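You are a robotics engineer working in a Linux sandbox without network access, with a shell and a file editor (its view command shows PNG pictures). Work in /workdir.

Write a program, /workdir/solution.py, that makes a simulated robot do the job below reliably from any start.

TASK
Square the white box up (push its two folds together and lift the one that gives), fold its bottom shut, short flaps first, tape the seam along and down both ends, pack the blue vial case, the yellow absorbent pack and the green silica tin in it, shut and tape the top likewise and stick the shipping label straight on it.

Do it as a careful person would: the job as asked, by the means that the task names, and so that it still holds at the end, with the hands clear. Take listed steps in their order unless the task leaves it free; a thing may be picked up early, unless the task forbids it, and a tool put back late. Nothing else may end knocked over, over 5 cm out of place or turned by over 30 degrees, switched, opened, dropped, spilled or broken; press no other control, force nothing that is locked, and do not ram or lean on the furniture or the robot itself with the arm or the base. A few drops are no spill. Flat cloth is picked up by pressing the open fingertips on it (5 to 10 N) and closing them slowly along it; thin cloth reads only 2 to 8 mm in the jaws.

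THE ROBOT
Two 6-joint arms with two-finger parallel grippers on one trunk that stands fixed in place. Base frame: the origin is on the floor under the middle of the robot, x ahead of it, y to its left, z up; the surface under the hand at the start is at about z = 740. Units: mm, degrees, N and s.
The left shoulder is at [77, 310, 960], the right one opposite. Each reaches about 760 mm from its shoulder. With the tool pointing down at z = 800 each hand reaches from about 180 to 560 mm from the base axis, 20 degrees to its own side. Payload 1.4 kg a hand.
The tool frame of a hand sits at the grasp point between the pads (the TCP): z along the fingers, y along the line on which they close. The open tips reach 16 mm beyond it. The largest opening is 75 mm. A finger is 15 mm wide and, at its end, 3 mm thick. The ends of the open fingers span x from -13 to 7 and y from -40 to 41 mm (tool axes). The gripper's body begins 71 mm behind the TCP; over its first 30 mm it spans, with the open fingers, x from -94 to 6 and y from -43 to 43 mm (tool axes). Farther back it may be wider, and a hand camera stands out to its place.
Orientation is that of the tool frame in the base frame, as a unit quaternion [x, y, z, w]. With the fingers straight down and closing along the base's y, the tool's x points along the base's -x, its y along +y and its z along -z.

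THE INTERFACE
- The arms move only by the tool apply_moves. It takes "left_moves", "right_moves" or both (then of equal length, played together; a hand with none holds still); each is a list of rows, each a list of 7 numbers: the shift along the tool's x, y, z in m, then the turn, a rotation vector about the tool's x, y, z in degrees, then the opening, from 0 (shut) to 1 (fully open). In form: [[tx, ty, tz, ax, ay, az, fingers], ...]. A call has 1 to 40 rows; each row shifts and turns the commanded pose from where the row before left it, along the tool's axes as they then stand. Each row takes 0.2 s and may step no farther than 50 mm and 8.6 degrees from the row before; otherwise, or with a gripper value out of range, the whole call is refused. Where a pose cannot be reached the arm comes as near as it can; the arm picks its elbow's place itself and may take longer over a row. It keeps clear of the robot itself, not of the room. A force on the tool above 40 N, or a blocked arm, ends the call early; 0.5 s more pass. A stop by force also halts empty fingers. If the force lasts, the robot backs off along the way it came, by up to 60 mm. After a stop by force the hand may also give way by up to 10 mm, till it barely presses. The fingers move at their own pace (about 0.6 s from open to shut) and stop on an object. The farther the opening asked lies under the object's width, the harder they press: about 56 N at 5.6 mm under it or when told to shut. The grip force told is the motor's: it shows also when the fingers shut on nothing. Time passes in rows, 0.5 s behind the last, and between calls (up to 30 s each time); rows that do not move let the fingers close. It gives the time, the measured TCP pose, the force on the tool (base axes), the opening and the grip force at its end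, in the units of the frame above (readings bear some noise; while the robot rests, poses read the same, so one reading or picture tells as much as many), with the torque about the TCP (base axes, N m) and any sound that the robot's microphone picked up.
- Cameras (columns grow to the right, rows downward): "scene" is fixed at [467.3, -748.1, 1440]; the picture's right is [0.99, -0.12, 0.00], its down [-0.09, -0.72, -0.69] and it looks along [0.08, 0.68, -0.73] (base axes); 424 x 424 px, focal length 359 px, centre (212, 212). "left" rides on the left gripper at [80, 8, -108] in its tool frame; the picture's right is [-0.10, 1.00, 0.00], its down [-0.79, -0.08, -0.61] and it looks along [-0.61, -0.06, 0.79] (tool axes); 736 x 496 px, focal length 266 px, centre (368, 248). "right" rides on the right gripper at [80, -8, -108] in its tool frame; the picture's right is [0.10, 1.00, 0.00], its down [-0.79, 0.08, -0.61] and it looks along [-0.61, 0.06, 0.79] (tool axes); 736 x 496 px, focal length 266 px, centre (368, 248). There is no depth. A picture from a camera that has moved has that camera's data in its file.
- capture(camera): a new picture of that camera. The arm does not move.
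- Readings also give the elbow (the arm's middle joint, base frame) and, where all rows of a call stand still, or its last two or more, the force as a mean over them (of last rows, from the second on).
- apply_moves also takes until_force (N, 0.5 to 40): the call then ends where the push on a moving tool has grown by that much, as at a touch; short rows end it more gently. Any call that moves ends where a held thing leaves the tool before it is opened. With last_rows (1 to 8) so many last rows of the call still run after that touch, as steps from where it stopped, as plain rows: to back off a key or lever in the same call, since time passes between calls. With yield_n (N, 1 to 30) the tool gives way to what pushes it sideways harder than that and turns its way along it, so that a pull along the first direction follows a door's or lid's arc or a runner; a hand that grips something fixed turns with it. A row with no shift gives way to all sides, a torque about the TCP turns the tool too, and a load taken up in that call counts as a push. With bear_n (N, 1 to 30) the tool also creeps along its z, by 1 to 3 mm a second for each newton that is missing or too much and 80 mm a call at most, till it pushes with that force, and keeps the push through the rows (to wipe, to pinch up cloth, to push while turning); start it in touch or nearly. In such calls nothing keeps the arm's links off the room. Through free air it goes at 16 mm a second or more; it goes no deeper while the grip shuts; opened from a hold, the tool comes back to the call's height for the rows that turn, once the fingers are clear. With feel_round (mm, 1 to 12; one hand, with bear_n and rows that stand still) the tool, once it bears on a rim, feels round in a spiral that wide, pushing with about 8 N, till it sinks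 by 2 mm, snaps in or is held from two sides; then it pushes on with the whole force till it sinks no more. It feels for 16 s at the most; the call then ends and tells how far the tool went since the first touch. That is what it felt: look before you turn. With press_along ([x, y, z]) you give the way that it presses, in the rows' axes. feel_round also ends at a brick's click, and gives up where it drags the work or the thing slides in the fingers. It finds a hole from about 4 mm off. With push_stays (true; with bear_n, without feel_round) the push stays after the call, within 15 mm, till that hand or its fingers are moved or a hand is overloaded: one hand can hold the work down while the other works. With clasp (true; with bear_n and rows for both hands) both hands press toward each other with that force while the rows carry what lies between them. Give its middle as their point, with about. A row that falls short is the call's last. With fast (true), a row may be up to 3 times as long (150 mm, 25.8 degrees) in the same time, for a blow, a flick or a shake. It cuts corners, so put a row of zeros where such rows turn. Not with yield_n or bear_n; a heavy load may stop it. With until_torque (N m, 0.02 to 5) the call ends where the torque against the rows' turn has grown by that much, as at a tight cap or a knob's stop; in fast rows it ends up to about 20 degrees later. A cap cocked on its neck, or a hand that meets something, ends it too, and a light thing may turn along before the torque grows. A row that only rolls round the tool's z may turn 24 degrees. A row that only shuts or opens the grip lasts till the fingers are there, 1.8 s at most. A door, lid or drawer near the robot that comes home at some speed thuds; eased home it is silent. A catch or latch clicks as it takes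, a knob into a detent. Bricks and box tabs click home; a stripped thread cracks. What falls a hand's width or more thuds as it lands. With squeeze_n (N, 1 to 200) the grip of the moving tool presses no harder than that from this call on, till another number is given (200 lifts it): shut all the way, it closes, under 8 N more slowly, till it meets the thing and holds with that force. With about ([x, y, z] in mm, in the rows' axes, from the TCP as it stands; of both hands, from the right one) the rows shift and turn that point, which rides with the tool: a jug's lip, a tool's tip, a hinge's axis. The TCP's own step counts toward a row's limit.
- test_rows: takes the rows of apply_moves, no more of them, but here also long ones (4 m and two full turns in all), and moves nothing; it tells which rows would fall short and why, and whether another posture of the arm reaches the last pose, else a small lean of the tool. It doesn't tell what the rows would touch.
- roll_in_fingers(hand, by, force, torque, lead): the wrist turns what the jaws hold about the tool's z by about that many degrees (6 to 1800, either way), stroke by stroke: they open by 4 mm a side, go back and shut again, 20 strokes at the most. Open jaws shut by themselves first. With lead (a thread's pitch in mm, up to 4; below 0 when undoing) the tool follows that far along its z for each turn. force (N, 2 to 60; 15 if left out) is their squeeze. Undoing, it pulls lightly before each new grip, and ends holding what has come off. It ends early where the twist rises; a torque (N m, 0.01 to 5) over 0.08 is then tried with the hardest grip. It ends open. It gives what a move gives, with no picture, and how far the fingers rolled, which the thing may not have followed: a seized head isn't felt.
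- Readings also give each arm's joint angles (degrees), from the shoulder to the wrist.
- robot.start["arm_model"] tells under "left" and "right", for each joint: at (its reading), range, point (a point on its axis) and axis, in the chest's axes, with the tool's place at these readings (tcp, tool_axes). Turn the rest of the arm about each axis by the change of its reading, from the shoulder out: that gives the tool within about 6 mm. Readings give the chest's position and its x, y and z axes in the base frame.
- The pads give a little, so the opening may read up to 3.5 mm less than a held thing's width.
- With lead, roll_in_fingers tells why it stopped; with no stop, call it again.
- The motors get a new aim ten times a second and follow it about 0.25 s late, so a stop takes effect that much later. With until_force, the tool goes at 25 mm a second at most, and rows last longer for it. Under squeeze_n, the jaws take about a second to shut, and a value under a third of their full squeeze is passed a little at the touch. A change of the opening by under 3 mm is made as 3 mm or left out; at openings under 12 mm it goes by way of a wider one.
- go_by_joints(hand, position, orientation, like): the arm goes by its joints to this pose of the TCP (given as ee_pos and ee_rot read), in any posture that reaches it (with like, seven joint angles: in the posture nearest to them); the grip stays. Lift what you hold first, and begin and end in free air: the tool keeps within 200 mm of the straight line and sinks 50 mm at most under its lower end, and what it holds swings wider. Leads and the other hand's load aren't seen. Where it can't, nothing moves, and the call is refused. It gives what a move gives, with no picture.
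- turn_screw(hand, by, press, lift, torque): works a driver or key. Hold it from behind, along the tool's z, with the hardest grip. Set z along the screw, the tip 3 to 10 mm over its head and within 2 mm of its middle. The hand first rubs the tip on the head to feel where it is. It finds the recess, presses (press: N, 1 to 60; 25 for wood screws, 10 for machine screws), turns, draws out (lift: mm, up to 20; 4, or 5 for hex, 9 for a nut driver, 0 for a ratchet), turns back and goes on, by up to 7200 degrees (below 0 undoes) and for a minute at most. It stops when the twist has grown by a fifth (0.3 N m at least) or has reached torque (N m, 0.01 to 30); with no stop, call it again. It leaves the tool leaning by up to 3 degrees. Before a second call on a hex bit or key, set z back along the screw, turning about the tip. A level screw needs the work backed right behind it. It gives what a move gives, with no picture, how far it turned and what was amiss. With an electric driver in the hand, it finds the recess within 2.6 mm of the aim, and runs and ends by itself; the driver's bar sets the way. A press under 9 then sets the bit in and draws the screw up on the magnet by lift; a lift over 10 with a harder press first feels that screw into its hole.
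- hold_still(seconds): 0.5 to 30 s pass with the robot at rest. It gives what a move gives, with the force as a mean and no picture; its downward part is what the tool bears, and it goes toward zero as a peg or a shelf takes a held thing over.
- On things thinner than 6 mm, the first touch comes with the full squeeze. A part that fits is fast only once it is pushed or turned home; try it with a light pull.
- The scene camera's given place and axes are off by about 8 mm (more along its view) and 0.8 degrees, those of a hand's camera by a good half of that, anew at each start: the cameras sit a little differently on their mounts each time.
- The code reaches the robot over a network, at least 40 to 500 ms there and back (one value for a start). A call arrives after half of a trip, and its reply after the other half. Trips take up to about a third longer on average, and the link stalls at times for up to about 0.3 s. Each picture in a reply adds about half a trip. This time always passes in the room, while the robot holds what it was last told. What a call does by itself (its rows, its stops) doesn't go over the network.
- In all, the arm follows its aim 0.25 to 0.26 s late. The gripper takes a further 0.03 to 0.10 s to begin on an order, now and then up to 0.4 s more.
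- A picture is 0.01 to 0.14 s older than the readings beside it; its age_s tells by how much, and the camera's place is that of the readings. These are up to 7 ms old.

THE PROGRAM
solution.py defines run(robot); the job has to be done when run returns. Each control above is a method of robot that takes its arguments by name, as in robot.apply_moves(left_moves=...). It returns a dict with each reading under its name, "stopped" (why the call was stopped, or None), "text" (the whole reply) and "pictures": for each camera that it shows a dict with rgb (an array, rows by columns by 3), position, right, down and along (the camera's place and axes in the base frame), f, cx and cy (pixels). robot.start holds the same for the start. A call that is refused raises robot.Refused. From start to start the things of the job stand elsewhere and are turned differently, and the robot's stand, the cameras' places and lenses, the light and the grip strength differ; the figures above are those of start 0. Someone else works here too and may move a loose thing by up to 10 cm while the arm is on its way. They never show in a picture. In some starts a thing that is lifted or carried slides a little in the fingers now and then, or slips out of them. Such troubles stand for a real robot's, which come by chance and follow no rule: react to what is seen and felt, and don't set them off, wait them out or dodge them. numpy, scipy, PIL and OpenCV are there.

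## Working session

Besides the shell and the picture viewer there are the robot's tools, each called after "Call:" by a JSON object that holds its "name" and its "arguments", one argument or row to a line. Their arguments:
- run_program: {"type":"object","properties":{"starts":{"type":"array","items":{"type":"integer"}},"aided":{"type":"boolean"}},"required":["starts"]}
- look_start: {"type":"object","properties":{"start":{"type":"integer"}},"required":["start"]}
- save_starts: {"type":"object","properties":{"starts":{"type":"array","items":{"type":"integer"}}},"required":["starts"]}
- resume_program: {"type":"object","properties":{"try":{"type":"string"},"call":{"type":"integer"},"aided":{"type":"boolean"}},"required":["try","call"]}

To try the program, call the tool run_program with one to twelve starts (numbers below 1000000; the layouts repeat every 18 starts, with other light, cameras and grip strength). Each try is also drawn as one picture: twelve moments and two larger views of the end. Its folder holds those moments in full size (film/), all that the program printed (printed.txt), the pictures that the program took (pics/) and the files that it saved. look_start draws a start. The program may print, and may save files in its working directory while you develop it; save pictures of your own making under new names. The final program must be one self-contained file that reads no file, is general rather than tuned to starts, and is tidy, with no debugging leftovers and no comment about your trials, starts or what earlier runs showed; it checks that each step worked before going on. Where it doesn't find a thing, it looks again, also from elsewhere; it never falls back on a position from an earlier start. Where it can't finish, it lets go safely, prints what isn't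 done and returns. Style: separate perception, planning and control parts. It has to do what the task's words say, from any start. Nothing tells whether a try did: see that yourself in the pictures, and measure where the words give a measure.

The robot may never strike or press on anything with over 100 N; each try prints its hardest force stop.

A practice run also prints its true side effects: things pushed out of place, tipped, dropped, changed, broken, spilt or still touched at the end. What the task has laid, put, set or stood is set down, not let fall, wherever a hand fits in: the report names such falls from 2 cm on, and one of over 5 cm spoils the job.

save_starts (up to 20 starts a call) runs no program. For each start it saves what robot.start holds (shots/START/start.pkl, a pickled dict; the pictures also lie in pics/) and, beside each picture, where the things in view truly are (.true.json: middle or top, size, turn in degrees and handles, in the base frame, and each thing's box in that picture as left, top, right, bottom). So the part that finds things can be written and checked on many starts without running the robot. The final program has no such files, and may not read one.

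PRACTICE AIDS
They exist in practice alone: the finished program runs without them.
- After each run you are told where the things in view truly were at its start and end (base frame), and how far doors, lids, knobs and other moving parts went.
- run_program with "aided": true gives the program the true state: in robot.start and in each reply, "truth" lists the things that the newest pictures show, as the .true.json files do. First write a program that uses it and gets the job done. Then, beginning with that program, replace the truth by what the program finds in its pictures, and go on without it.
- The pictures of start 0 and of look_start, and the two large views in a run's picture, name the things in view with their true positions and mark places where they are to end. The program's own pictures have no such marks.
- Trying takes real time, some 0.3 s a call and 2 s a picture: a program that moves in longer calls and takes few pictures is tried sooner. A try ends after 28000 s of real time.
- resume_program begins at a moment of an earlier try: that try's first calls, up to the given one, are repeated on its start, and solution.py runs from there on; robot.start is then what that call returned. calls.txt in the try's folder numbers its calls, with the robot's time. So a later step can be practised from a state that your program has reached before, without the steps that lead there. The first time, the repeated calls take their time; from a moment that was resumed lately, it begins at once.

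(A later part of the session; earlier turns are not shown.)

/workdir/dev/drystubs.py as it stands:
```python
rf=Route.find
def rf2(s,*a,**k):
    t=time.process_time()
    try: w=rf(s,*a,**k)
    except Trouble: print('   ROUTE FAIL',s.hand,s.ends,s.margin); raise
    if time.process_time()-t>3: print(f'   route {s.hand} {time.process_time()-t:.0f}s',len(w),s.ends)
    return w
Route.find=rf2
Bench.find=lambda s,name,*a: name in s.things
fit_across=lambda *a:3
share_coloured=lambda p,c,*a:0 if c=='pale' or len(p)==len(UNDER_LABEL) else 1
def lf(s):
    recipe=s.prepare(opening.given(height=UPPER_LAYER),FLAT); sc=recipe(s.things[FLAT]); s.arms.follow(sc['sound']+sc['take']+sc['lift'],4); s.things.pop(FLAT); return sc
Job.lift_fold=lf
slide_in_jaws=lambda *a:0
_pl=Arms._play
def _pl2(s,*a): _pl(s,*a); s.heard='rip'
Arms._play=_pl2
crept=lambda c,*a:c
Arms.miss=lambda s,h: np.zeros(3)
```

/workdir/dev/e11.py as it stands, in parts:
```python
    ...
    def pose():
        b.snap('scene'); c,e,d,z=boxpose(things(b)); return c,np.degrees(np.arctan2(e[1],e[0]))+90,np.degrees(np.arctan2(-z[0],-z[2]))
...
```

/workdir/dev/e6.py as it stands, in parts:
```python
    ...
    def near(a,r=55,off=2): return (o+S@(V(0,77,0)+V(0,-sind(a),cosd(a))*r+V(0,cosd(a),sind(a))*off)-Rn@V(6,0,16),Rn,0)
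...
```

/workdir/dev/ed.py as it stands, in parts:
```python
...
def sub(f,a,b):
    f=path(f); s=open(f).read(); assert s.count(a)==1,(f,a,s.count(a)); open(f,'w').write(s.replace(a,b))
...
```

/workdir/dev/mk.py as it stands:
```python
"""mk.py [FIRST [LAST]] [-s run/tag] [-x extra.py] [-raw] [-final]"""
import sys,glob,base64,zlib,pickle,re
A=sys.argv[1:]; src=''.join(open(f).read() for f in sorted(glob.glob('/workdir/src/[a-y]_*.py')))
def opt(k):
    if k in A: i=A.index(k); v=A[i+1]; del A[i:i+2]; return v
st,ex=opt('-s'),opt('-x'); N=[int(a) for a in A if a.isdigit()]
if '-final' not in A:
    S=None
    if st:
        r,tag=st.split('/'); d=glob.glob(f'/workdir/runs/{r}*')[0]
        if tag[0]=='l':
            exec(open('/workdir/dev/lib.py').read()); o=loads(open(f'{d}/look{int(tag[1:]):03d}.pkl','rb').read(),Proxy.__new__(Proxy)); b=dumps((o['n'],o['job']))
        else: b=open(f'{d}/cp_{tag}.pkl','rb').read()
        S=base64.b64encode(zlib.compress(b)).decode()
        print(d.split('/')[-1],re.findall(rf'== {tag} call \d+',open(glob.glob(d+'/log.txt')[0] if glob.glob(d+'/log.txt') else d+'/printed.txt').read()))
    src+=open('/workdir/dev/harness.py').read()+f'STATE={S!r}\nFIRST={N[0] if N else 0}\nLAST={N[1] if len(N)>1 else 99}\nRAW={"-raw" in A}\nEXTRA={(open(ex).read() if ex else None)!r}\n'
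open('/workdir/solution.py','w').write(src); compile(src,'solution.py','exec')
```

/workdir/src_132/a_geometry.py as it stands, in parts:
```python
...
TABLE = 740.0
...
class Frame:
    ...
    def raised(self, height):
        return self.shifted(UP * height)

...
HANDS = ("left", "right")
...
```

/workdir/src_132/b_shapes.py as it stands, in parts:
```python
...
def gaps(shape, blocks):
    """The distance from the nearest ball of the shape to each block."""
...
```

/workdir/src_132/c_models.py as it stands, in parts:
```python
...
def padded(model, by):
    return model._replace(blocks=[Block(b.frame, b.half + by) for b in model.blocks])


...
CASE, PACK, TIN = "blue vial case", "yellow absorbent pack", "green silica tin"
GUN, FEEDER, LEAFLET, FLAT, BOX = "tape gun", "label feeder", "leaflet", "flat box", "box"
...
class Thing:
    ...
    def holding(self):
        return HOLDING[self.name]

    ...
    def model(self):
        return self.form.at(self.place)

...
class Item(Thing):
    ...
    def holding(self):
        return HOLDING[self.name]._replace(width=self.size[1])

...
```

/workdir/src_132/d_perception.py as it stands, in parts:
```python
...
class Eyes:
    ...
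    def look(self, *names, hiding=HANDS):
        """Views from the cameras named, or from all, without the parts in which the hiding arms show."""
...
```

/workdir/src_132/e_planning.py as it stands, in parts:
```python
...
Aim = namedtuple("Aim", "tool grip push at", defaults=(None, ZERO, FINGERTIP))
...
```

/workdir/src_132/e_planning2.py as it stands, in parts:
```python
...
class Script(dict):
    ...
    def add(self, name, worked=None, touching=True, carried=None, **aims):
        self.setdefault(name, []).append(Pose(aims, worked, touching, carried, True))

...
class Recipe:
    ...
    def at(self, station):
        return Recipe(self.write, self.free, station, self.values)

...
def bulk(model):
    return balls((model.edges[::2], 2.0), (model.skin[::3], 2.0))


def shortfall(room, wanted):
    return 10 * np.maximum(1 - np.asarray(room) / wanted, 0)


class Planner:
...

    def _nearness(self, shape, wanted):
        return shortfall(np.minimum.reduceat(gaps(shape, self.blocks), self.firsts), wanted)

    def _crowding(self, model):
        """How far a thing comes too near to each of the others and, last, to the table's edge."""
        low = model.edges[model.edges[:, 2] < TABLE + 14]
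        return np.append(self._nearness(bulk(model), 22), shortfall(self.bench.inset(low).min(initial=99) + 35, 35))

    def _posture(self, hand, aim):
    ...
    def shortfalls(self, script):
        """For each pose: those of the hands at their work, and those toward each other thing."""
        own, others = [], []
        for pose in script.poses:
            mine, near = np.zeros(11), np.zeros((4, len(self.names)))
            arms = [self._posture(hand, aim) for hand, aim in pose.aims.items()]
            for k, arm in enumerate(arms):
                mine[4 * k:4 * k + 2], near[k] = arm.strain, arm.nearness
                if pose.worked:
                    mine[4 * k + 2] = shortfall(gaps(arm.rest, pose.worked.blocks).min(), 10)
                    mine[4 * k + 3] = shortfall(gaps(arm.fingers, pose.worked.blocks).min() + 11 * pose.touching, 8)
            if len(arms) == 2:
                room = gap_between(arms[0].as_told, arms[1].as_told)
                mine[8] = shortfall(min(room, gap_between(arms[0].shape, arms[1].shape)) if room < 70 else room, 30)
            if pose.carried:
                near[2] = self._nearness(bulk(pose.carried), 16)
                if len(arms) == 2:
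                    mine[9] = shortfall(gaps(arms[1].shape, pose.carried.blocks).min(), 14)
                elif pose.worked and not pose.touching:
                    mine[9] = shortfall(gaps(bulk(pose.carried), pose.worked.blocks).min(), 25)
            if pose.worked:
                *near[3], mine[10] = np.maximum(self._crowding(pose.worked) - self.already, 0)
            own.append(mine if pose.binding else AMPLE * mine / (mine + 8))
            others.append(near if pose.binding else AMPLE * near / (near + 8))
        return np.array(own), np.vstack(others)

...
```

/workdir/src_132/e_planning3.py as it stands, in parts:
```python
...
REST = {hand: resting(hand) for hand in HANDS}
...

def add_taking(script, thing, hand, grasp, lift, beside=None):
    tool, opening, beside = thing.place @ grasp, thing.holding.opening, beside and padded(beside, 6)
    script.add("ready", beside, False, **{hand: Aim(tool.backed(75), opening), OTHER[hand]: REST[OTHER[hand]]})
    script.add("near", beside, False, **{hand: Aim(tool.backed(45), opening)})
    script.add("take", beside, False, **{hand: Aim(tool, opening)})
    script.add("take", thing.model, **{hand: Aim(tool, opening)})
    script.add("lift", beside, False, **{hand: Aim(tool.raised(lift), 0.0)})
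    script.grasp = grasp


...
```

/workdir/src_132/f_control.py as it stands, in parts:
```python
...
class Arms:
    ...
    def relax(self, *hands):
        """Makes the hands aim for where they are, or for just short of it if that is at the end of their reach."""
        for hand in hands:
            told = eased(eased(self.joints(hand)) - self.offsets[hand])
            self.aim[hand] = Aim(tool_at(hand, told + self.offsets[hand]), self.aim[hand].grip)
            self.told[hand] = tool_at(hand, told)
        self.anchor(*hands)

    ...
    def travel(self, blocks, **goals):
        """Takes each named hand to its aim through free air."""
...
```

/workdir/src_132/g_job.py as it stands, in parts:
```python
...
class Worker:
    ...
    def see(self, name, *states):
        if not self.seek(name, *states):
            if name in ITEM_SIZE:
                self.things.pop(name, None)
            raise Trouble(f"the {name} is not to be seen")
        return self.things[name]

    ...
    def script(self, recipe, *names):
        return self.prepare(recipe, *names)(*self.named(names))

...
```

```bash
cd /workdir && cat dev/harness.py; cat dev/x1.py 2>/dev/null; grep -E "^==" runs/134_start89/log.txt | tr '\n' ';'
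```

```text
# ---- development harness ----
import pickle,sys,types,time,base64,io,traceback,zlib
np.set_printoptions(precision=1,suppress=True,linewidth=200)
class Proxy:
    def __init__(s,robot,n=0): s.robot=robot; s.n=n; s.start=robot.start; s.Refused=robot.Refused; s.truth={}; s.clock=0
    def __getattr__(s,name):
        f=getattr(s.robot,name)
        def call(**k):
            s.n+=1; o=f(**k); t=o.get('truth') or []; t=t['things'] if isinstance(t,dict) else t
            s.clock=o.get('clock',s.clock)
            if name=='capture':
                for x in t: s.truth[x['name']]=dict(x,n=s.n)
            if o.get('heard') or o.get('stopped'): print(f'  [{s.n}] heard',o.get('heard'),'stopped',o.get('stopped'))
            odd=[l for l in o.get('text','').split('\n') if l and not l.startswith(("stops so far",'left_','right_','clock','chest','truth','heard','left joints','right joints','stopped'))] if name!='capture' else []
            if odd: print(f'  [{s.n}] TEXT',' '.join(odd)[:300])
            return o
        return call
def _new(c): return object.__new__(c)
class _P(pickle.Pickler):
    def persistent_id(s,o):
        if isinstance(o,Proxy): return 'robot'
        if isinstance(o,(type,types.FunctionType)) and globals().get(o.__name__) is o and o.__module__==__name__: return o.__name__
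    def reducer_override(s,o):
        if isinstance(o,Thing): return type(o),tuple(getattr(o,f) for f in o.__dataclass_fields__)
        if isinstance(o,(Load,Aim,Block,Balls)): return type(o),tuple(o)
        if isinstance(o,Frame): return Frame,(o.p,o.R)
        if isinstance(o,(Job,Eyes,Bench)): return _new,(type(o),),o.__dict__
        if isinstance(o,Arms): return _new,(Arms,),{**o.__dict__,'reply':{k:v for k,v in o.reply.items() if k not in('pictures','truth')}}
        return NotImplemented
class _U(pickle.Unpickler):
    robot=None
    def persistent_load(s,i): return s.robot if i=='robot' else thing_at if i=='Thing' else (lambda *a:Load(*a[:2])) if i=='Load' else globals()[i]
def dumps(o): b=io.BytesIO(); _P(b).dump(o); return b.getvalue()
def loads(b,robot=None): u=_U(io.BytesIO(b)); u.robot=robot; return u.load()
def wrap(angle,period=360): return (angle+period/2)%period-period/2
def f3(p): return f'({p.p[0]:.0f},{p.p[1]:.0f},{p.yaw:.0f})'
def show(t): return f3(t.place)+' SIDE'*getattr(t,'on_side',0)+(f' tip{t.tip:.0f} lean{t.lean:.0f} {np.round(t.flaps).astype(int).tolist()}'.replace(', ',',') if t.name==BOX else '')
def true_of(name,T,n):
    T={k:v for k,v in T.items() if v['n']>n-4}; V=np.array
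    if name in (BOX,FLAT):
        if 'white box' not in T: return ''
        if name==FLAT: return f3(level(*T['white box']['centre'][:2],T['white box']['yaw']+90)@Frame((0,-75,0)))
        W={k:T['white box %s wall'%k] for k in ('right','back','left') if 'white box %s wall'%k in T}; F=V(T['white box']['centre'],float)
        if not W: return 'no wall'
        z=-unit(next(iter(W.values()))['axis'])
        if 'back' in W: e=unit(V(W['back']['pivot'],float)-W['back']['centre']); c=(F+W['back']['centre'])/2
        elif 'right' in W: e=unit(V(W['right']['pivot'])-F); c=F+W['right']['centre']-W['right']['pivot']
        else: h=V(W['left']['pivot'],float)-W['left']['centre']; c=F+h; e=unit(F+2*h-W['left']['pivot'])
        fl=' '.join(f"{k.split()[2][0]}{k.split()[3][0]}{v.get('now',0):.0f}" for k,v in T.items() if k.endswith('flap') and abs(v.get('now',0))>3)
        return f"({c[0]:.0f},{c[1]:.0f},{bearing(e[1],e[0])%180:.0f}) z{c[2]:.0f} tip{np.degrees(np.arccos(z[2])):.0f} wall{next(iter(W.values())).get('now',0):.0f} {fl}"
    k={GUN:'red tape gun',LEAFLET:'box leaflet'}.get(name,name)
    if k not in T: return ''
    f=level(*T[k]['centre'][:2],T[k]['yaw']+90*(name==FEEDER))
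    return f3(f@Frame((37.5,8.5,0)) if name==GUN else f)+f" z{T[k]['centre'][2]:.0f}"
COL='marg1 tab1 body1 fing1 marg2 tab2 body2 fing2 arms held edge'.split()
def why(pl,script,lim=3):
    own,oth=pl.shortfalls(script); names=[n for n,r in script.items() for _ in r]; o=[]
    for j in range(own.shape[1]):
        i=own[:,j].argmax()
        if own[i,j]>lim: o.append(f'{COL[j]}@{names[i]}{i}={own[i,j]:.0f}')
    for j in range(oth.shape[1]):
        i=oth[:,j].argmax()
        if oth[i,j]>lim and pl.names[j] not in ITEM_SIZE: o.append(f'{pl.names[j][-6:]}/{i%4}@{names[i//4]}{i//4}={oth[i,j]:.0f}')
    return ' '.join(o)
WHY_SHIFT=False; R_=None; LOOKS={}
def instrument():
    find,plan,look=Bench.find,Planner.plan,Eyes.look
    def find2(s,name,views,others=()):
        t=time.process_time(); was=s.things.get(name); ok=find(s,name,views,others)
        if R_.n>45 or not ok: print(f'  [{R_.n}] {name[-6:]}',show(s.things[name]) if ok else 'NOT FOUND, guess '+(show(was) if was else ''),'T',true_of(name,R_.truth,R_.n),f'{time.process_time()-t:.0f}s')
        return ok
    def plan2(s,rec,*mv):
        t=time.process_time(); w=rec.write
        while hasattr(w,'func'): w=w.func
        try: p=plan(s,rec,*mv)
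        except Trouble:
            p=s._tune(rec,rec.station,ITEM_SIZE); print(' FAIL',w.__name__,f3(p.place or s.thing.place),why(s,p.script)); raise
        if p.place and WHY_SHIFT: h=s._tune(rec,None,ITEM_SIZE); print('   here',f3(s.thing.place),why(s,h.script))
        print(f' {w.__name__}','->'+f3(p.place) if p.place else '',f'w{p.worst:.1f} {time.process_time()-t:.0f}s',[k[-4:] for k in p.in_the_way] or '',why(s,p.script)); return p
    def look2(s,*names,**k):
        vs=look(s,*names,**k)
        if s.scene is not None:
            d=dict(n=R_.n,job=JOB,views=[(v.name,{**v.picture,'rgb':cv2.imencode('.jpg',v.rgb,[1,97])[1]},v.camera,cv2.imencode('.png',v.free)[1],v.white) for v in vs],things=dict(JOB.things),truth=dict(R_.truth),tools={h:s.arms.tool(h) for h in HANDS},load=dict(s.arms.load),bench=(JOB.bench.near,JOB.bench.right,JOB.bench.left))
            open(f'look{R_.n:03d}.pkl','wb').write(dumps(d))
        return vs
    play=Arms._play
    def play2(s,tracks,options):
        try: return play(s,tracks,options)
        finally:
            f=sys._getframe(2)
            while f.f_code.co_name in('follow','grip','travel','move'): f=f.f_back
            o=f'{R_.n} {f.f_code.co_name} {len(next(iter(tracks.values())))}r'
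            for h in tracks:
                a=tracks[h][-1]; t=s.tool(h); o+=f" | {h[0]} at {(a.tool@a.at).round().astype(int)} off {t@a.at-a.tool@a.at} {t.apart(a.tool)[1]:.0f}d ask {a.push.round().astype(int)} push {s.pushing(h,a.at).round().astype(int)} F {np.round(s.reply[h+'_force']).astype(int)} w {s.width(h):.1f}"
            open('moves.txt','a').write(' '.join(o.split()).replace('[ ','[')+'\n')
    Arms._play=play2
    rec=Job.recover
    def logged(name):
        f=globals()[name]
        def g(*a): r=f(*a); print(f'  [{R_.n}]',name,r); return r
        globals()[name]=g
    logged('slide_in_jaws'); logged('fit_across')
    def rec2(s): checkpoint(f'r{R_.n}'); return rec(s)
    Job.recover=rec2
    Bench.find,Planner.plan,Eyes.look=find2,plan2,look2
def checkpoint(tag):
    open(f'cp_{tag}.pkl','wb').write(dumps((R_.n,JOB))); print(f'== {tag} call {R_.n} t={R_.clock:.0f}',flush=True)
def snap(tag=''):
    JOB.eyes.look(); print(f'  [{R_.n}] {tag}',true_of(BOX,R_.truth,R_.n))
def run(robot):
    global R_,JOB
    R_=Proxy(robot); instrument()
    import builtins
    def say(*a,**k):
        t=' '.join(map(str,a)); open('log.txt','a').write(t+'\n')
        if EXTRA or t.startswith(('A try','ERR',' FAIL','Giving','END')): builtins.print((f'[{R_.n}] ' if not EXTRA else '')+t[:230],flush=True)
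    globals()['print']=say
    if STATE: R_.n,JOB=loads(zlib.decompress(base64.b64decode(STATE)),R_)
    else: JOB=Job(R_)
    job=JOB
    JOB.__dict__.setdefault('movable',set(ITEM_SIZE))
    if isinstance(JOB.packed,set): JOB.packed={k:Item(k,Frame()) for k in JOB.packed}
    try:
        if EXTRA: exec(EXTRA,globals(),) 
        for k,(what,step) in enumerate(job.steps()):
            if FIRST<=k<LAST:
                checkpoint(k); print('  ',what)
                job.persist(step) if hasattr(job,'persist') and not RAW else step()
        checkpoint(min(LAST,99)); print('END',f'cpu {time.process_time():.0f}')
    except Exception:
        e=sys.exc_info(); print('ERR',repr(e[1])[:200],[f'{f.name}:{f.lineno}' for f in traceback.extract_tb(e[2])][1:]); checkpoint('err')
recipe=JOB.make_room(opening.given(height=UPPER_LAYER), FLAT); script=recipe(JOB.things[FLAT]); A=JOB.arms
A.reply=R_.start; R_.n=81
A.aim={'right':script['raise'][-1].aims['right'],'left':REST['left']}; A.told={h:A._command(h,A.aim[h]) for h in HANDS}
JOB.things.pop(FLAT); JOB.bench.put(script.result)
def st():
    a=A.aim['right']; print('   off',JOB.tip_of('right')-a.tool@a.at,'push',A.pushing('right',a.at)); snap()
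st()
A.move(6,3,right=script['shear'][0].aims['right']._replace(push=script['shear'][0].aims['right'].push*7/8)); st()
for p in script['over'][:3]: A.follow([p],6); st()
== 0 call 0 t=0;== 1 call 29 t=46;== 2 call 75 t=156;== 3 call 108 t=225;== 4 call 146 t=298;== 5 call 263 t=529;== 6 call 368 t=725;== 7 call 397 t=767;== 8 call 439 t=833;== 9 call 481 t=896;== 10 call 519 t=964;== 11 call 627 t=1185;== 12 call 649 t=1212;== 99 call 687 t=1318;
```

```bash
cd /workdir && sed -n '/^class Bench/,$p' src/d_perception.py
```

```text
class Bench:
    """What is known of the table and of the things on it."""

    def __init__(self):
        self.things = {}
        self.near, self.right, self.left = GRID_X[0], GRID_Y[0], GRID_Y[-1]

    @property
    def table(self):
        return block((self.near + 400, (self.left + self.right) / 2, TABLE - 50), (800, self.left - self.right, 100))

    @property
    def floor(self):
        """The floor round the table, over which nothing is to be carried."""
        return [block((x, y, 0), (2000, 2000, 100))
                for x, y in ((self.near - 1000, 0), (500, self.right - 1000), (500, self.left + 1000))]

    @property
    def fixtures(self):
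        """The trunk, and the wall that may stand at the table's left edge."""
        return [*TRUNK, block((self.near + 200, self.left + 90, TABLE + 400), (1400, 200, 1000))]

    def blocks(self, *without):
        """Everything that stands on the table or about it."""
        things = [thing for name, thing in self.things.items() if name not in without]
        return self.fixtures + [b for thing in things for b in thing.model.blocks]

    def put(self, thing):
        self.things[thing.name] = thing

    def inset(self, points):
        """How far points lie inside the table's edges."""
        x, y = points[..., 0], points[..., 1]
        return np.minimum(x - self.near, np.minimum(y - self.right, self.left - y))

    def measure_table(self, views):
        bare = colour_map(views, ["table"], 0) > 0.45
        rows, columns = np.flatnonzero(bare.sum(1) > 30), np.flatnonzero(bare.sum(0) > 12)
        if not len(rows) or not len(columns):
            raise Trouble("the table is not to be seen")
        self.near, self.right, self.left = GRID_X[rows[0]], GRID_Y[columns[0]], GRID_Y[columns[-1]]

    def spot(self, name, views):
        """Where on the table the thing's colours show best, if anywhere."""
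        colours, height, width = CLUES[name][:3]
        within = self.inset(GRID) > 25 * (name in (FEEDER, LEAFLET, BOX))
        if name in (FLAT, BOX, LEAFLET):
            within &= (GRID[..., 0] > 700) if name == LEAFLET else (GRID[..., 0] < 640)
        share = cv2.GaussianBlur(colour_map(views, colours, height) * within, (0, 0), width / 15)
        return GRID.reshape(-1, 3)[share.argmax()] if share.max() > 0.2 else None

    def find(self, name, views, others=()):
        """Looks for a thing as it is expected, then anywhere, also in the other states given.

        Tells whether it was found.
        """
        blocks, known = self.blocks(name), self.things.get(name)

        def guesses():
            if known:
                yield [(known, 0, 0), *((thing, 20, 8) for thing in (known, *others))]
                yield [(thing, 105, 25) for thing in (known, *others)]
            spot = self.spot(name, views)
            if spot is not None:
                place = level(750 if name == LEAFLET else spot[0], spot[1], known.place.yaw if known else 0)
                states = (*(known or thing_at(name, place, lost=True)).ways_up, *others)
                yield [(thing.at(place), *CLUES[name][3:]) for thing in states]

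        best, most = None, 0
        for group in guesses():
            for guess, reach, turn in group:
                if not telling(views, guess):
                    continue
                thing = fit_thing(guess, reach, turn, telling(views, guess), blocks)
                share, shown = support(thing.model, telling(views, thing), blocks)
                evidence = (share - 0.45) * shown / len(thing.model.edges)
                if share > LIKELY and evidence > 1.1 * most:
                    best, most, sure = thing, evidence, share > SURE
            if best and sure:
                break
        if best:
            self.put(best)
        return bool(best)

    def review(self, views, *without):
        """Finds anew the things that the views show to have left their places."""
        for name, thing in list(self.things.items()):
            if name not in without and name in LOOSE:
                share, shown = support(thing.model, telling(views, thing), self.blocks(name))
                if shown > 25 and share < LIKELY:
                    self.find(name, views)


class Eyes:
    """Takes pictures and knows where the cameras truly are."""

    def __init__(self, robot, arms):
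        self.robot, self.arms = robot, arms
        self.mounts = {hand: camera_mount(hand) for hand in HANDS}
        self.white = {name: np.ones(3) for name in CAMERAS}
        self.scene = None

    def look(self, *names, hiding=HANDS):
        """Views from the cameras named, or from all, without the parts in which the hiding arms show."""
        robot = balls(*(arm_shape(hand, self.arms.joints(hand), self.arms.width(hand) / FULL_OPENING)
                        for hand in hiding))
        views = []
        for name in names or CAMERAS:
            picture = self.robot.capture(camera=name)["pictures"][name]
            if name in HANDS:
                camera = self.arms.tool(name) @ self.mounts[name]
            else:
                camera = self.scene or Frame(picture["position"], axes(picture["along"], picture["right"]))
            views.append(View(name, picture, camera, robot, self.white[name]))
        return views

    def calibrate(self, views, readings, bench):
        """From the survey's views and the joint readings that go with those of the hands."""
        of = {name: [view for view in views if view.name == name] for name in CAMERAS}
        self.white = {name: white_of(of[name]) for name in CAMERAS}
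        for view in views:
            view.white = self.white[view.name]
        close = [view for view in views if view.name in HANDS]
        fit = Calibration(close, readings, {hand: mount_from_fingers(hand, of[hand]) for hand in HANDS})
        fit.fit_features()
        spots = {name: bench.spot(name, close) for name in (FLAT, *ITEM_SIZE)}
        rough = [fit_thing(thing_at(name, level(*spot[:2], 0)), *CLUES[name][3:], close[::3], TRUNK)
                 for name, spot in spots.items() if spot is not None]
        if not rough:
            raise Trouble("neither the box nor what goes in it is to be seen")
        for thing in fit.fit_things(rough):
            bench.put(thing)
        self.mounts = {hand: fit.result(hand)[1] for hand in HANDS}
        self.arms.recalibrate({hand: fit.result(hand)[0] for hand in HANDS})
        bench.measure_table(close)
        for name in (*LOOSE, LEAFLET, FLAT):
            if not bench.find(name, close):
                bench.things.pop(name, None)
        known = joined(*(thing.model for thing in bench.things.values()))
        self.scene = align_camera(of["scene"], known, vec(6, 6, 10, 0.7, 0.7, 0.7), TRUNK)
```

```bash
cd /workdir && cat > dev/t.py <<'E'
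from ed import *
sub('e_planning2.py','''    def _nearness(self, shape, wanted):
        return shortfall(np.minimum.reduceat(gaps(shape, self.blocks), self.firsts), wanted)

    def _crowding(self, model):
        """How far a thing comes too near to each of the others and, last, to the table's edge."""
        low = model.edges[model.edges[:, 2] < TABLE + 14]
        return np.append(self._nearness(bulk(model), 22), shortfall(self.bench.inset(low).min(initial=99) + 35, 35))
''','''    def _nearness(self, shape, wanted):
        return shortfall(np.minimum.reduceat(gaps(shape, self.blocks), self.firsts), wanted)

    def _crowding(self, model):
        """How far a thing comes too near to each part of the others and, last, to the table's edge."""
        inset = self.bench.inset(model.edges[model.edges[:, 2] < TABLE + 14]).min(initial=99)
        return np.append(shortfall(gaps(bulk(model), self.blocks), 22), shortfall(inset + 35, 35))
''')
sub('e_planning2.py','''                *near[3], mine[10] = np.maximum(self._crowding(pose.worked) - self.already, 0)
''','''                crowding = np.maximum(self._crowding(pose.worked) - self.already, 0)
                near[3], mine[10] = np.maximum.reduceat(crowding[:-1], self.firsts), crowding[-1]
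''')
sub('e_planning3.py','''def add_taking(script, thing, hand, grasp, lift, beside=None):
    tool, opening, beside = thing.place @ grasp, thing.holding.opening, beside and padded(beside, 6)
''','''def add_taking(script, thing, hand, grasp, lift, beside=None):
    """The run called rising is only checked: the thing must not come up under another, such as the label."""
    tool, opening, beside = thing.place @ grasp, thing.holding.opening, beside and padded(beside, 6)
    rise = min(lift, 55)
''')
sub('e_planning3.py','''    script.add("lift", beside, False, **{hand: Aim(tool.raised(lift), 0.0)})
''','''    script.add("rising", thing.at(thing.place.raised(rise)).model, **{hand: Aim(tool.raised(rise), opening)})
    script.add("lift", beside, False, **{hand: Aim(tool.raised(lift), 0.0)})
''')
E
PYTHONPATH=dev python dev/t.py && cat > dev/x1.py <<'E'
A=JOB.arms; A.reply=R_.start; R_.n=405
A.relax(*HANDS)
JOB.travel(**REST)
vs=JOB.eyes.look()
for n in (CASE,PACK,TIN,GUN,BOX): JOB.see(n)
E
python dev/mk.py 6 7 -s 134_start89/6 -x dev/x1.py; sed -n 398,412p runs/133_start89/calls.txt
```

```text
134_start89 ['== 6 call 368']
398 740.5 s apply_moves
399 741.3 s go_by_joints
400 742.0 s go_by_joints
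401 743.0 s apply_moves
402 745.6 s apply_moves
403 746.6 s apply_moves
404 749.4 s apply_moves
405 752.8 s apply_moves
406 752.9 s capture
407 753.0 s capture
408 753.1 s capture
409 762.1 s apply_moves
410 762.9 s go_by_joints
411 763.6 s go_by_joints
412 763.7 s capture
```

Call:
{"name": "resume_program", "arguments": {
  "try": "133_start89",
  "call": 405,
  "aided": true
}}

```text
start 89: the program ran to its end; ended at 888 s after 104 calls; force stops 0; side effects: none; picture: runs/135_start89/film.png
truly, at the start (base frame, mm): white box middle [447.0, -57.0, 742.0], turned -103.0 degrees; blue vial case middle [435.0, 223.0, 759.0], turned -177.0 degrees; white box inside top [404.0, -47.0, 818.0], turned -103.0 degrees; yellow absorbent pack middle [318.0, 228.0, 755.0], turned -69.0 degrees; green silica tin middle [348.0, -351.0, 758.0], turned -92.0 degrees; shipping label middle [570.0, 182.0, 815.0], turned -77.0 degrees; white box back bottom flap middle [328.0, -183.0, 751.0], turned to 0.0 degrees (shut 90.0, open 0.0); white box back wall middle [414.0, -203.0, 751.0], turned to 178.0 degrees (shut 90.0, open 0.0); white box right bottom flap middle [324.0, -219.0, 744.0], turned to -0.0 degrees (shut 90.0, open 0.0); white box right wall middle [407.0, -237.0, 744.0], turned to 2.0 degrees (shut 90.0, open 0.0); white box front bottom flap middle [361.0, -37.0, 742.0], turned to 0.0 degrees (shut 90.0, open 0.0); white box back top flap middle [501.0, -222.0, 751.0], turned to 0.0 degrees (shut 90.0, open 0.0); white box right top flap middle [490.0, -256.0, 744.0], turned to -0.0 degrees (shut 90.0, open 0.0); white box left bottom flap middle [372.0, -4.0, 748.0], turned to 0.0 degrees (shut 90.0, open 0.0); white box left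 wall middle [455.0, -22.0, 748.0], turned to 2.0 degrees (shut 90.0, open 0.0); white box front top flap middle [534.0, -76.0, 742.0], turned to 0.0 degrees (shut 90.0, open 0.0)
truly, at the end (base frame, mm): white box middle [501.0, 18.0, 792.0], turned -88.0 degrees; blue vial case middle [459.0, 18.0, 766.0], turned 92.0 degrees; white box inside top [424.0, 15.0, 748.0], turned -88.0 degrees; yellow absorbent pack middle [330.0, 291.0, 755.0], turned 1.0 degrees; green silica tin middle [348.0, -351.0, 758.0], turned -92.0 degrees; shipping label middle [570.0, 182.0, 815.0], turned -77.0 degrees; white box back top flap middle [348.0, 10.0, 881.0], turned to 1.0 degrees (shut 90.0, open 0.0); white box front top flap middle [500.0, 18.0, 881.0], turned to 0.8 degrees (shut 90.0, open 0.0); white box right top flap middle [428.0, -97.0, 877.0], turned to 1.4 degrees (shut 90.0, open 0.0); white box left top flap middle [421.0, 126.0, 877.0], turned to -1.4 degrees (shut 90.0, open 0.0); white box back wall middle [347.0, 10.0, 792.0], turned to 91.4 degrees (shut 90.0, open 0.0); white box right wall middle [427.0, -98.0, 792.0], turned to 88.6 degrees (shut 90.0, open 0.0); white box left wall middle [421.0, 126.0, 792.0], turned to 88.6 degrees (shut 90.0, open 0.0); white box back bottom flap middle [386.0, 11.0, 742.0], turned to 90.2 degrees (shut 90.0, open 0.0); white box front bottom flap middle [463.0, 17.0, 742.0], turned to 90.2 degrees (shut 90.0, open 0.0); white box right bottom flap middle [426.0, -60.0, 746.0], turned to 89.8 degrees (shut 90.0, open 0.0)
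truly, parts that move: white box back bottom flap turns from 90 (shut) to 0 (open) degrees: 0 at the start, -1.5 to 90.3 on the way, 90.2 at the end; white box back wall turns from 90 (shut) to 0 (open) degrees: 178 at the start, 75.9 to 178 on the way, 91.4 at the end; white box right bottom flap turns from 90 (shut) to 0 (open) degrees: -0 at the start, -0 to 133.9 on the way, 89.8 at the end; white box right wall turns from 90 (shut) to 0 (open) degrees: 2 at the start, 2 to 104.1 on the way, 88.6 at the end; white box front bottom flap turns from 90 (shut) to 0 (open) degrees: 0 at the start, -1.5 to 90.3 on the way, 90.2 at the end; white box back top flap turns from 90 (shut) to 0 (open) degrees: 0 at the start, -1.3 to 8.5 on the way, 1 at the end; white box right top flap turns from 90 (shut) to 0 (open) degrees: -0 at the start, -0.8 to 8.2 on the way, 1.4 at the end; white box left bottom flap turns from 90 (shut) to 0 (open) degrees: 0 at the start, -0.8 to 151.1 on the way, 89.8 at the end
  [414] t pack (325,292,-1) T (330,291,1) z755 0s
  [414] l case (488,167,3) T (491,171,-176) z759 0s
  [417] t pack (325,291,-1) T (330,291,1) z755 0s
  [420] ca tin (336,-354,-1) T (348,-351,-92) z758 0s
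  [423] pe gun (523,-421,61) T (536,-416,62) z769 0s
  [426] box (430,-18,64) tip0 lean0 [0,0,0,0] T (439,-12,66) z792 tip0 wall89 lb90 bb90 1s
== 6 call 426 t=755
   pack the blue vial case
 FAIL packing (370,-4,73) feeder/3@rising4=10
 FAIL setting_aside (488,167,3) feeder/0@take2=8 box/0@ready0=6
 drawing_in  w3.0 1s  feeder/0@draw1=3
  [432] l case (486,165,3) T (491,171,-176) z759 0s
  [438] l case (452,269,2) T (454,274,-176) z759 0s
 packing ->(420,0,90) w1.9 1s  
 shifting  w0.3 1s  
  [444] box (433,-16,64) tip0 lean0 [0,0,0,0] T (439,-12,66) z792 tip0 wall89 rb90 lb90 bb90 0s
  [451] l case (454,272,4) T (454,274,-176) z759 0s
  [451] box (419,9,91) tip0 lean0 [0,0,0,0] T (424,12,93) z792 tip0 wall89 rb90 lb90 bb90 0s
 packing  w0.7 0s  
  [457] l case (452,272,3) T (454,274,-176) z759 0s
  [461] l case (452,272,3) T (454,274,-176) z759 0s
  [465] heard None stopped stopped in row 1 (left hand): the held thing left the tool; the commanded pose is now the measured one
A try failed, as a move was stopped: stopped in row 1 (left hand): the held thing left the tool; the commanded pose is now the measured one.
== r466 call 466 t=829
  [476] box (415,10,91) tip0 lean0 [0,0,0,0] T (424,12,93) z792 tip0 wall89 rb90 fb90 1s
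  [479] l case (450,277,12) T (453,279,-167) z759 0s
 packing  w0.2 0s  
  [485] l case (450,278,12) T (453,279,-167) z759 0s
  [489] l case (450,279,12) T (453,279,-167) z759 0s
  [496] box (420,11,92) tip0 lean0 [0,0,0,0] T (424,12,93) z792 tip0 wall89 rb90 bb90 fb90 1s
 peering  w0.1 0s  
  [507] box (416,11,92) tip0 lean0 [0,0,0,0] T (424,14,93) z792 tip0 wall89 rb90 bb90 fb90 0s
== 7 call 509 t=888
END cpu 29
```

```bash
cd /workdir && export OMP_NUM_THREADS=1 && for d in $(ls runs | awk -F_ '$1>=110' | sort -n); do f=runs/$d/log.txt; [ -f $f ] || f=runs/$d/printed.txt; if grep -q "== 0 call\|The box is packed\|Giving" $f; then echo "$d $(grep -E '^(END|ERR|Giving|The box)' $f | cut -c1-60 | tail -1) | $(grep -E '^A try failed' $f | sed -e 's/A try failed, as //' -e 's/a move was stopped: stopped in row [0-9]* //' -e 's/; the commanded.*//' | cut -c1-48 | sort | uniq -c | tr -s ' ' | tr '\n' ';')"; fi; done | grep -v "| $"; cat dev/dry.py | head -60
```

```text
114_start23 END cpu 196 |  1 the tape gun has slid in the fingers.;
114_start26 ERR Trouble('7 tries in a row failed') ['persist:2521'] |  1 (right hand): the held thing left the tool; 6 there is no room to work on the tape gun.;
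114_start37 END cpu 209 |  1 (left hand): the force on the tool passed its li; 2 the tape gun has slid in the fingers.;
114_start40 END cpu 200 |  1 (left hand): the force on the tool passed its li; 1 (left hand): the held thing left the tool;
114_start41 END cpu 228 |  1 no room can be made to work on the flat box.; 1 the tape gun has slid in the fingers.;
114_start42 END cpu 196 |  4 the blue vial case is not to be seen in the box.; 1 the tape gun has slid in the fingers.;
114_start43 END cpu 212 |  1 the box has been moved.;
122_start44 END cpu 171 |  1 the tape gun has slid in the fingers.;
122_start45 END cpu 209 |  2 the tape gun has slid in the fingers.;
122_start46 END cpu 183 |  1 the tape gun has slid in the fingers.;
122_start48 END cpu 173 |  1 the tape gun has slipped from the fingers.;
122_start49 END cpu 256 |  1 the tape does not cover the seam.;
122_start50 ERR Trouble('7 tries in a row failed') ['persist:2568'] |  7 there is no room to pack the yellow absorbent pa;
122_start51 ERR Trouble('7 tries in a row failed') ['persist:2568'] |  1 (right hand): the held thing left the tool; 6 the tape gun is not to be seen.;
126_start50 END cpu 264 |  1 the left hand cannot reach [355. 330. 847.].;
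126_start54 END cpu 196 |  1 there is no free place for the yellow absorbent ;
126_start57 ERR Trouble('7 tries in a row failed') ['persist:2583'] |  7 the tape does not cover the seam.;
127_start57 ERR Trouble('7 tries in a row failed') ['persist:2585'] |  1 the box has sprung back too far.; 6 there is no room to work on the box.;
127_start62 END cpu 190 |  1 the tape gun has slid in the fingers.;
127_start63 END cpu 182 |  1 the tape gun has slid in the fingers.;
130_start68 END cpu 256 |  1 (left hand): the held thing left the tool; 1 the tape gun has slid in the fingers.;
130_start69 END cpu 216 |  1 (left hand): the force on the tool passed its li; 1 a short flap has sprung back too far.;
130_start72 ERR Trouble('7 tries in a row failed') ['persist:2602'] |  1 an arm fell short of its aim.; 6 the right arm finds no free way.;
130_start75 END cpu 172 |  1 the tape gun has been moved.;
130_start76 END cpu 248 |  1 the left hand cannot reach [465. 153. 864.].; 1 the tape has not taken hold on the end wall.;
132_start78 END cpu 166 |  1 the green silica tin has been moved.;
132_start79 END cpu 200 |  1 a long flap has sprung back too far.; 1 the tape has not taken hold on the end wall.;
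133_start86 The box is packed, taped and labelled. |  3 (right hand): the held thing left the tool;
133_start89 Giving up, as 7 tries in a row failed. Not done: stick the l |  1 (left hand): the held thing left the tool; 1 the blue vial case is not in the fingers.; 7 the label feeder is not to be seen.;
133_start94 The box is packed, taped and labelled. |  1 the box has been moved.;
"""whole job on a perfect follower, from the true layouts: dry.py N... [-f FIRST]"""
exec(open('/workdir/dev/lib.py').read())
sys.path.insert(0,'/workdir/dev'); import fake,os
os.chdir('/tmp')
def load_bench(b,n):
    if n[0]=='r':
        o=loads(open(glob.glob(f'/workdir/runs/{n[1:]}*/cp_1.pkl')[0],'rb').read())[1].bench; b.near,b.right,b.left=o.near,o.right,o.left; b.things.update(o.things); print(b.near,b.right,b.left,[show(t) for t in b.things.values()]); return
    b.near,b.right,b.left,T=pickle.load(open(f'/workdir/dev/bench{n}.pkl','rb'))
    for k,v in T.items(): b.put(thing_at(k,level(*v)))
WHY_SHIFT=True; instrument(); start=pickle.load(open('/workdir/shots/4/start.pkl','rb'))
Worker.glance=lambda s,name,*a,**k: name in s.things
Eyes.look=lambda s,*a,**k: []
snap=lambda *a:0
pick=Worker.pick_up
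def pick2(s,name,hand,*a,**k):
    R_.robot.floor[hand]=HOLDING[name].width; pick(s,name,hand,*a,**k)
Worker.pick_up=pick2
grip=Arms.grip
def grip2(s,squeeze=None,**g):
    for h,v in g.items():
        if v>0.05: R_.robot.floor[h]=0
    grip(s,squeeze,**g)
Arms.grip=grip2
if os.path.exists('/workdir/dev/drystubs.py'): exec(open('/workdir/dev/drystubs.py').read())
for n in sys.argv[1:]:
    R_=Proxy(fake.make(globals(),start)); JOB=job=Job(R_); load_bench(job.bench,n); print('START',n,flush=True); t0=time.time()
    job.arms.travel(TRUNK,**postured(SURVEY[-1],HANDS))
    try:
        for k,(what,step) in list(enumerate(job.steps()))[1:]:
            print('==',k,what,R_.n,round(R_.clock),flush=True); loads(dumps((R_.n,JOB))); step()
        print('DONE',n,R_.n,round(R_.clock),round(time.time()-t0))
    except Exception: print('BROKE',n,traceback.format_exc()[-300:])
```

```bash
cd /workdir && export OMP_NUM_THREADS=1 && python dev/lint.py && (python dev/dry.py r130_start68 r130_start69 r130_start70 r130_start71 r130_start72 r130_start73 r130_start74 r130_start75 r130_start76 > /tmp/dryA.txt 2>&1 & python dev/dry.py r130_start77 r132_start78 r132_start79 r132_start80 r132_start81 r132_start82 r132_start83 r132_start84 r132_start85 > /tmp/dryB.txt 2>&1; wait); grep -E "DONE|BROKE|FAIL" /tmp/dryA.txt /tmp/dryB.txt
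```

```text
unused []
dups []
2970 lines
Still running in the background as job /tmp/bash_jobs.1000/0fc37349e6b7 (pid 10469).
```

```bash
cat /tmp/bash_jobs.1000/0fc37349e6b7/stdout
```

```text
unused []
dups []
2970 lines
/tmp/dryA.txt: FAIL packing (393,-53,125) marg1@ready0=7 body1@ready0=8 feeder/0@ready0=10
/tmp/dryA.txt:DONE r130_start68 370 911 101
/tmp/dryA.txt: FAIL packing (383,93,83) marg1@lift5=6 body1@lower8=13
/tmp/dryA.txt:DONE r130_start69 371 910 77
/tmp/dryA.txt:DONE r130_start70 378 928 56
/tmp/dryA.txt:DONE r130_start71 358 892 73
/tmp/dryA.txt: FAIL packing (450,49,109) marg1@above6=7 body1@lower8=9 fing1@take2=7
/tmp/dryA.txt:DONE r130_start72 376 911 70
/tmp/dryA.txt:DONE r130_start73 366 903 65
/tmp/dryA.txt: FAIL packing (400,39,99) marg1@above6=5 body1@leave10=5 feeder/0@take2=8
/tmp/dryA.txt:DONE r130_start74 380 929 79
/tmp/dryA.txt:DONE r130_start75 378 922 59
/tmp/dryA.txt: FAIL packing (426,-50,125) marg1@above6=6 body1@lower9=11 edge@ready0=3
/tmp/dryA.txt:DONE r130_start76 379 936 102
/tmp/dryB.txt:DONE r130_start77 366 909 65
/tmp/dryB.txt:DONE r132_start78 372 916 64
/tmp/dryB.txt:DONE r132_start79 377 924 71
/tmp/dryB.txt:DONE r132_start80 361 897 63
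/tmp/dryB.txt:DONE r132_start81 375 909 59
/tmp/dryB.txt:DONE r132_start82 373 914 53
/tmp/dryB.txt:DONE r132_start83 377 921 86
/tmp/dryB.txt:DONE r132_start84 358 889 58
/tmp/dryB.txt:DONE r132_start85 365 903 64
```

```bash
cd /workdir && python dev/mk.py -final && cp solution.py v/solution_136.py && tail -18 solution.py
```

```text
        if all(self.taped_share(box @ (UNDER_LABEL * vec(1, half, 1))) > 0.15 for half in (-1, 1)):
            raise Trouble("the label is not where it should be on the box")


def run(robot):
    job = Job(robot)
    steps = job.steps()
    try:
        while steps:
            job.persist(steps[0][1])
            steps.pop(0)
    except Exception as failure:
        print(f"Giving up, as {failure}. Not done: " + "; ".join(what for what, _ in steps) + ".")
        for tidy in (job.let_go, job.return_gun) if job.homes.get(GUN) else (job.let_go,):
            with suppress(Exception):
                tidy()
    else:
        print("The box is packed, taped and labelled.")
```

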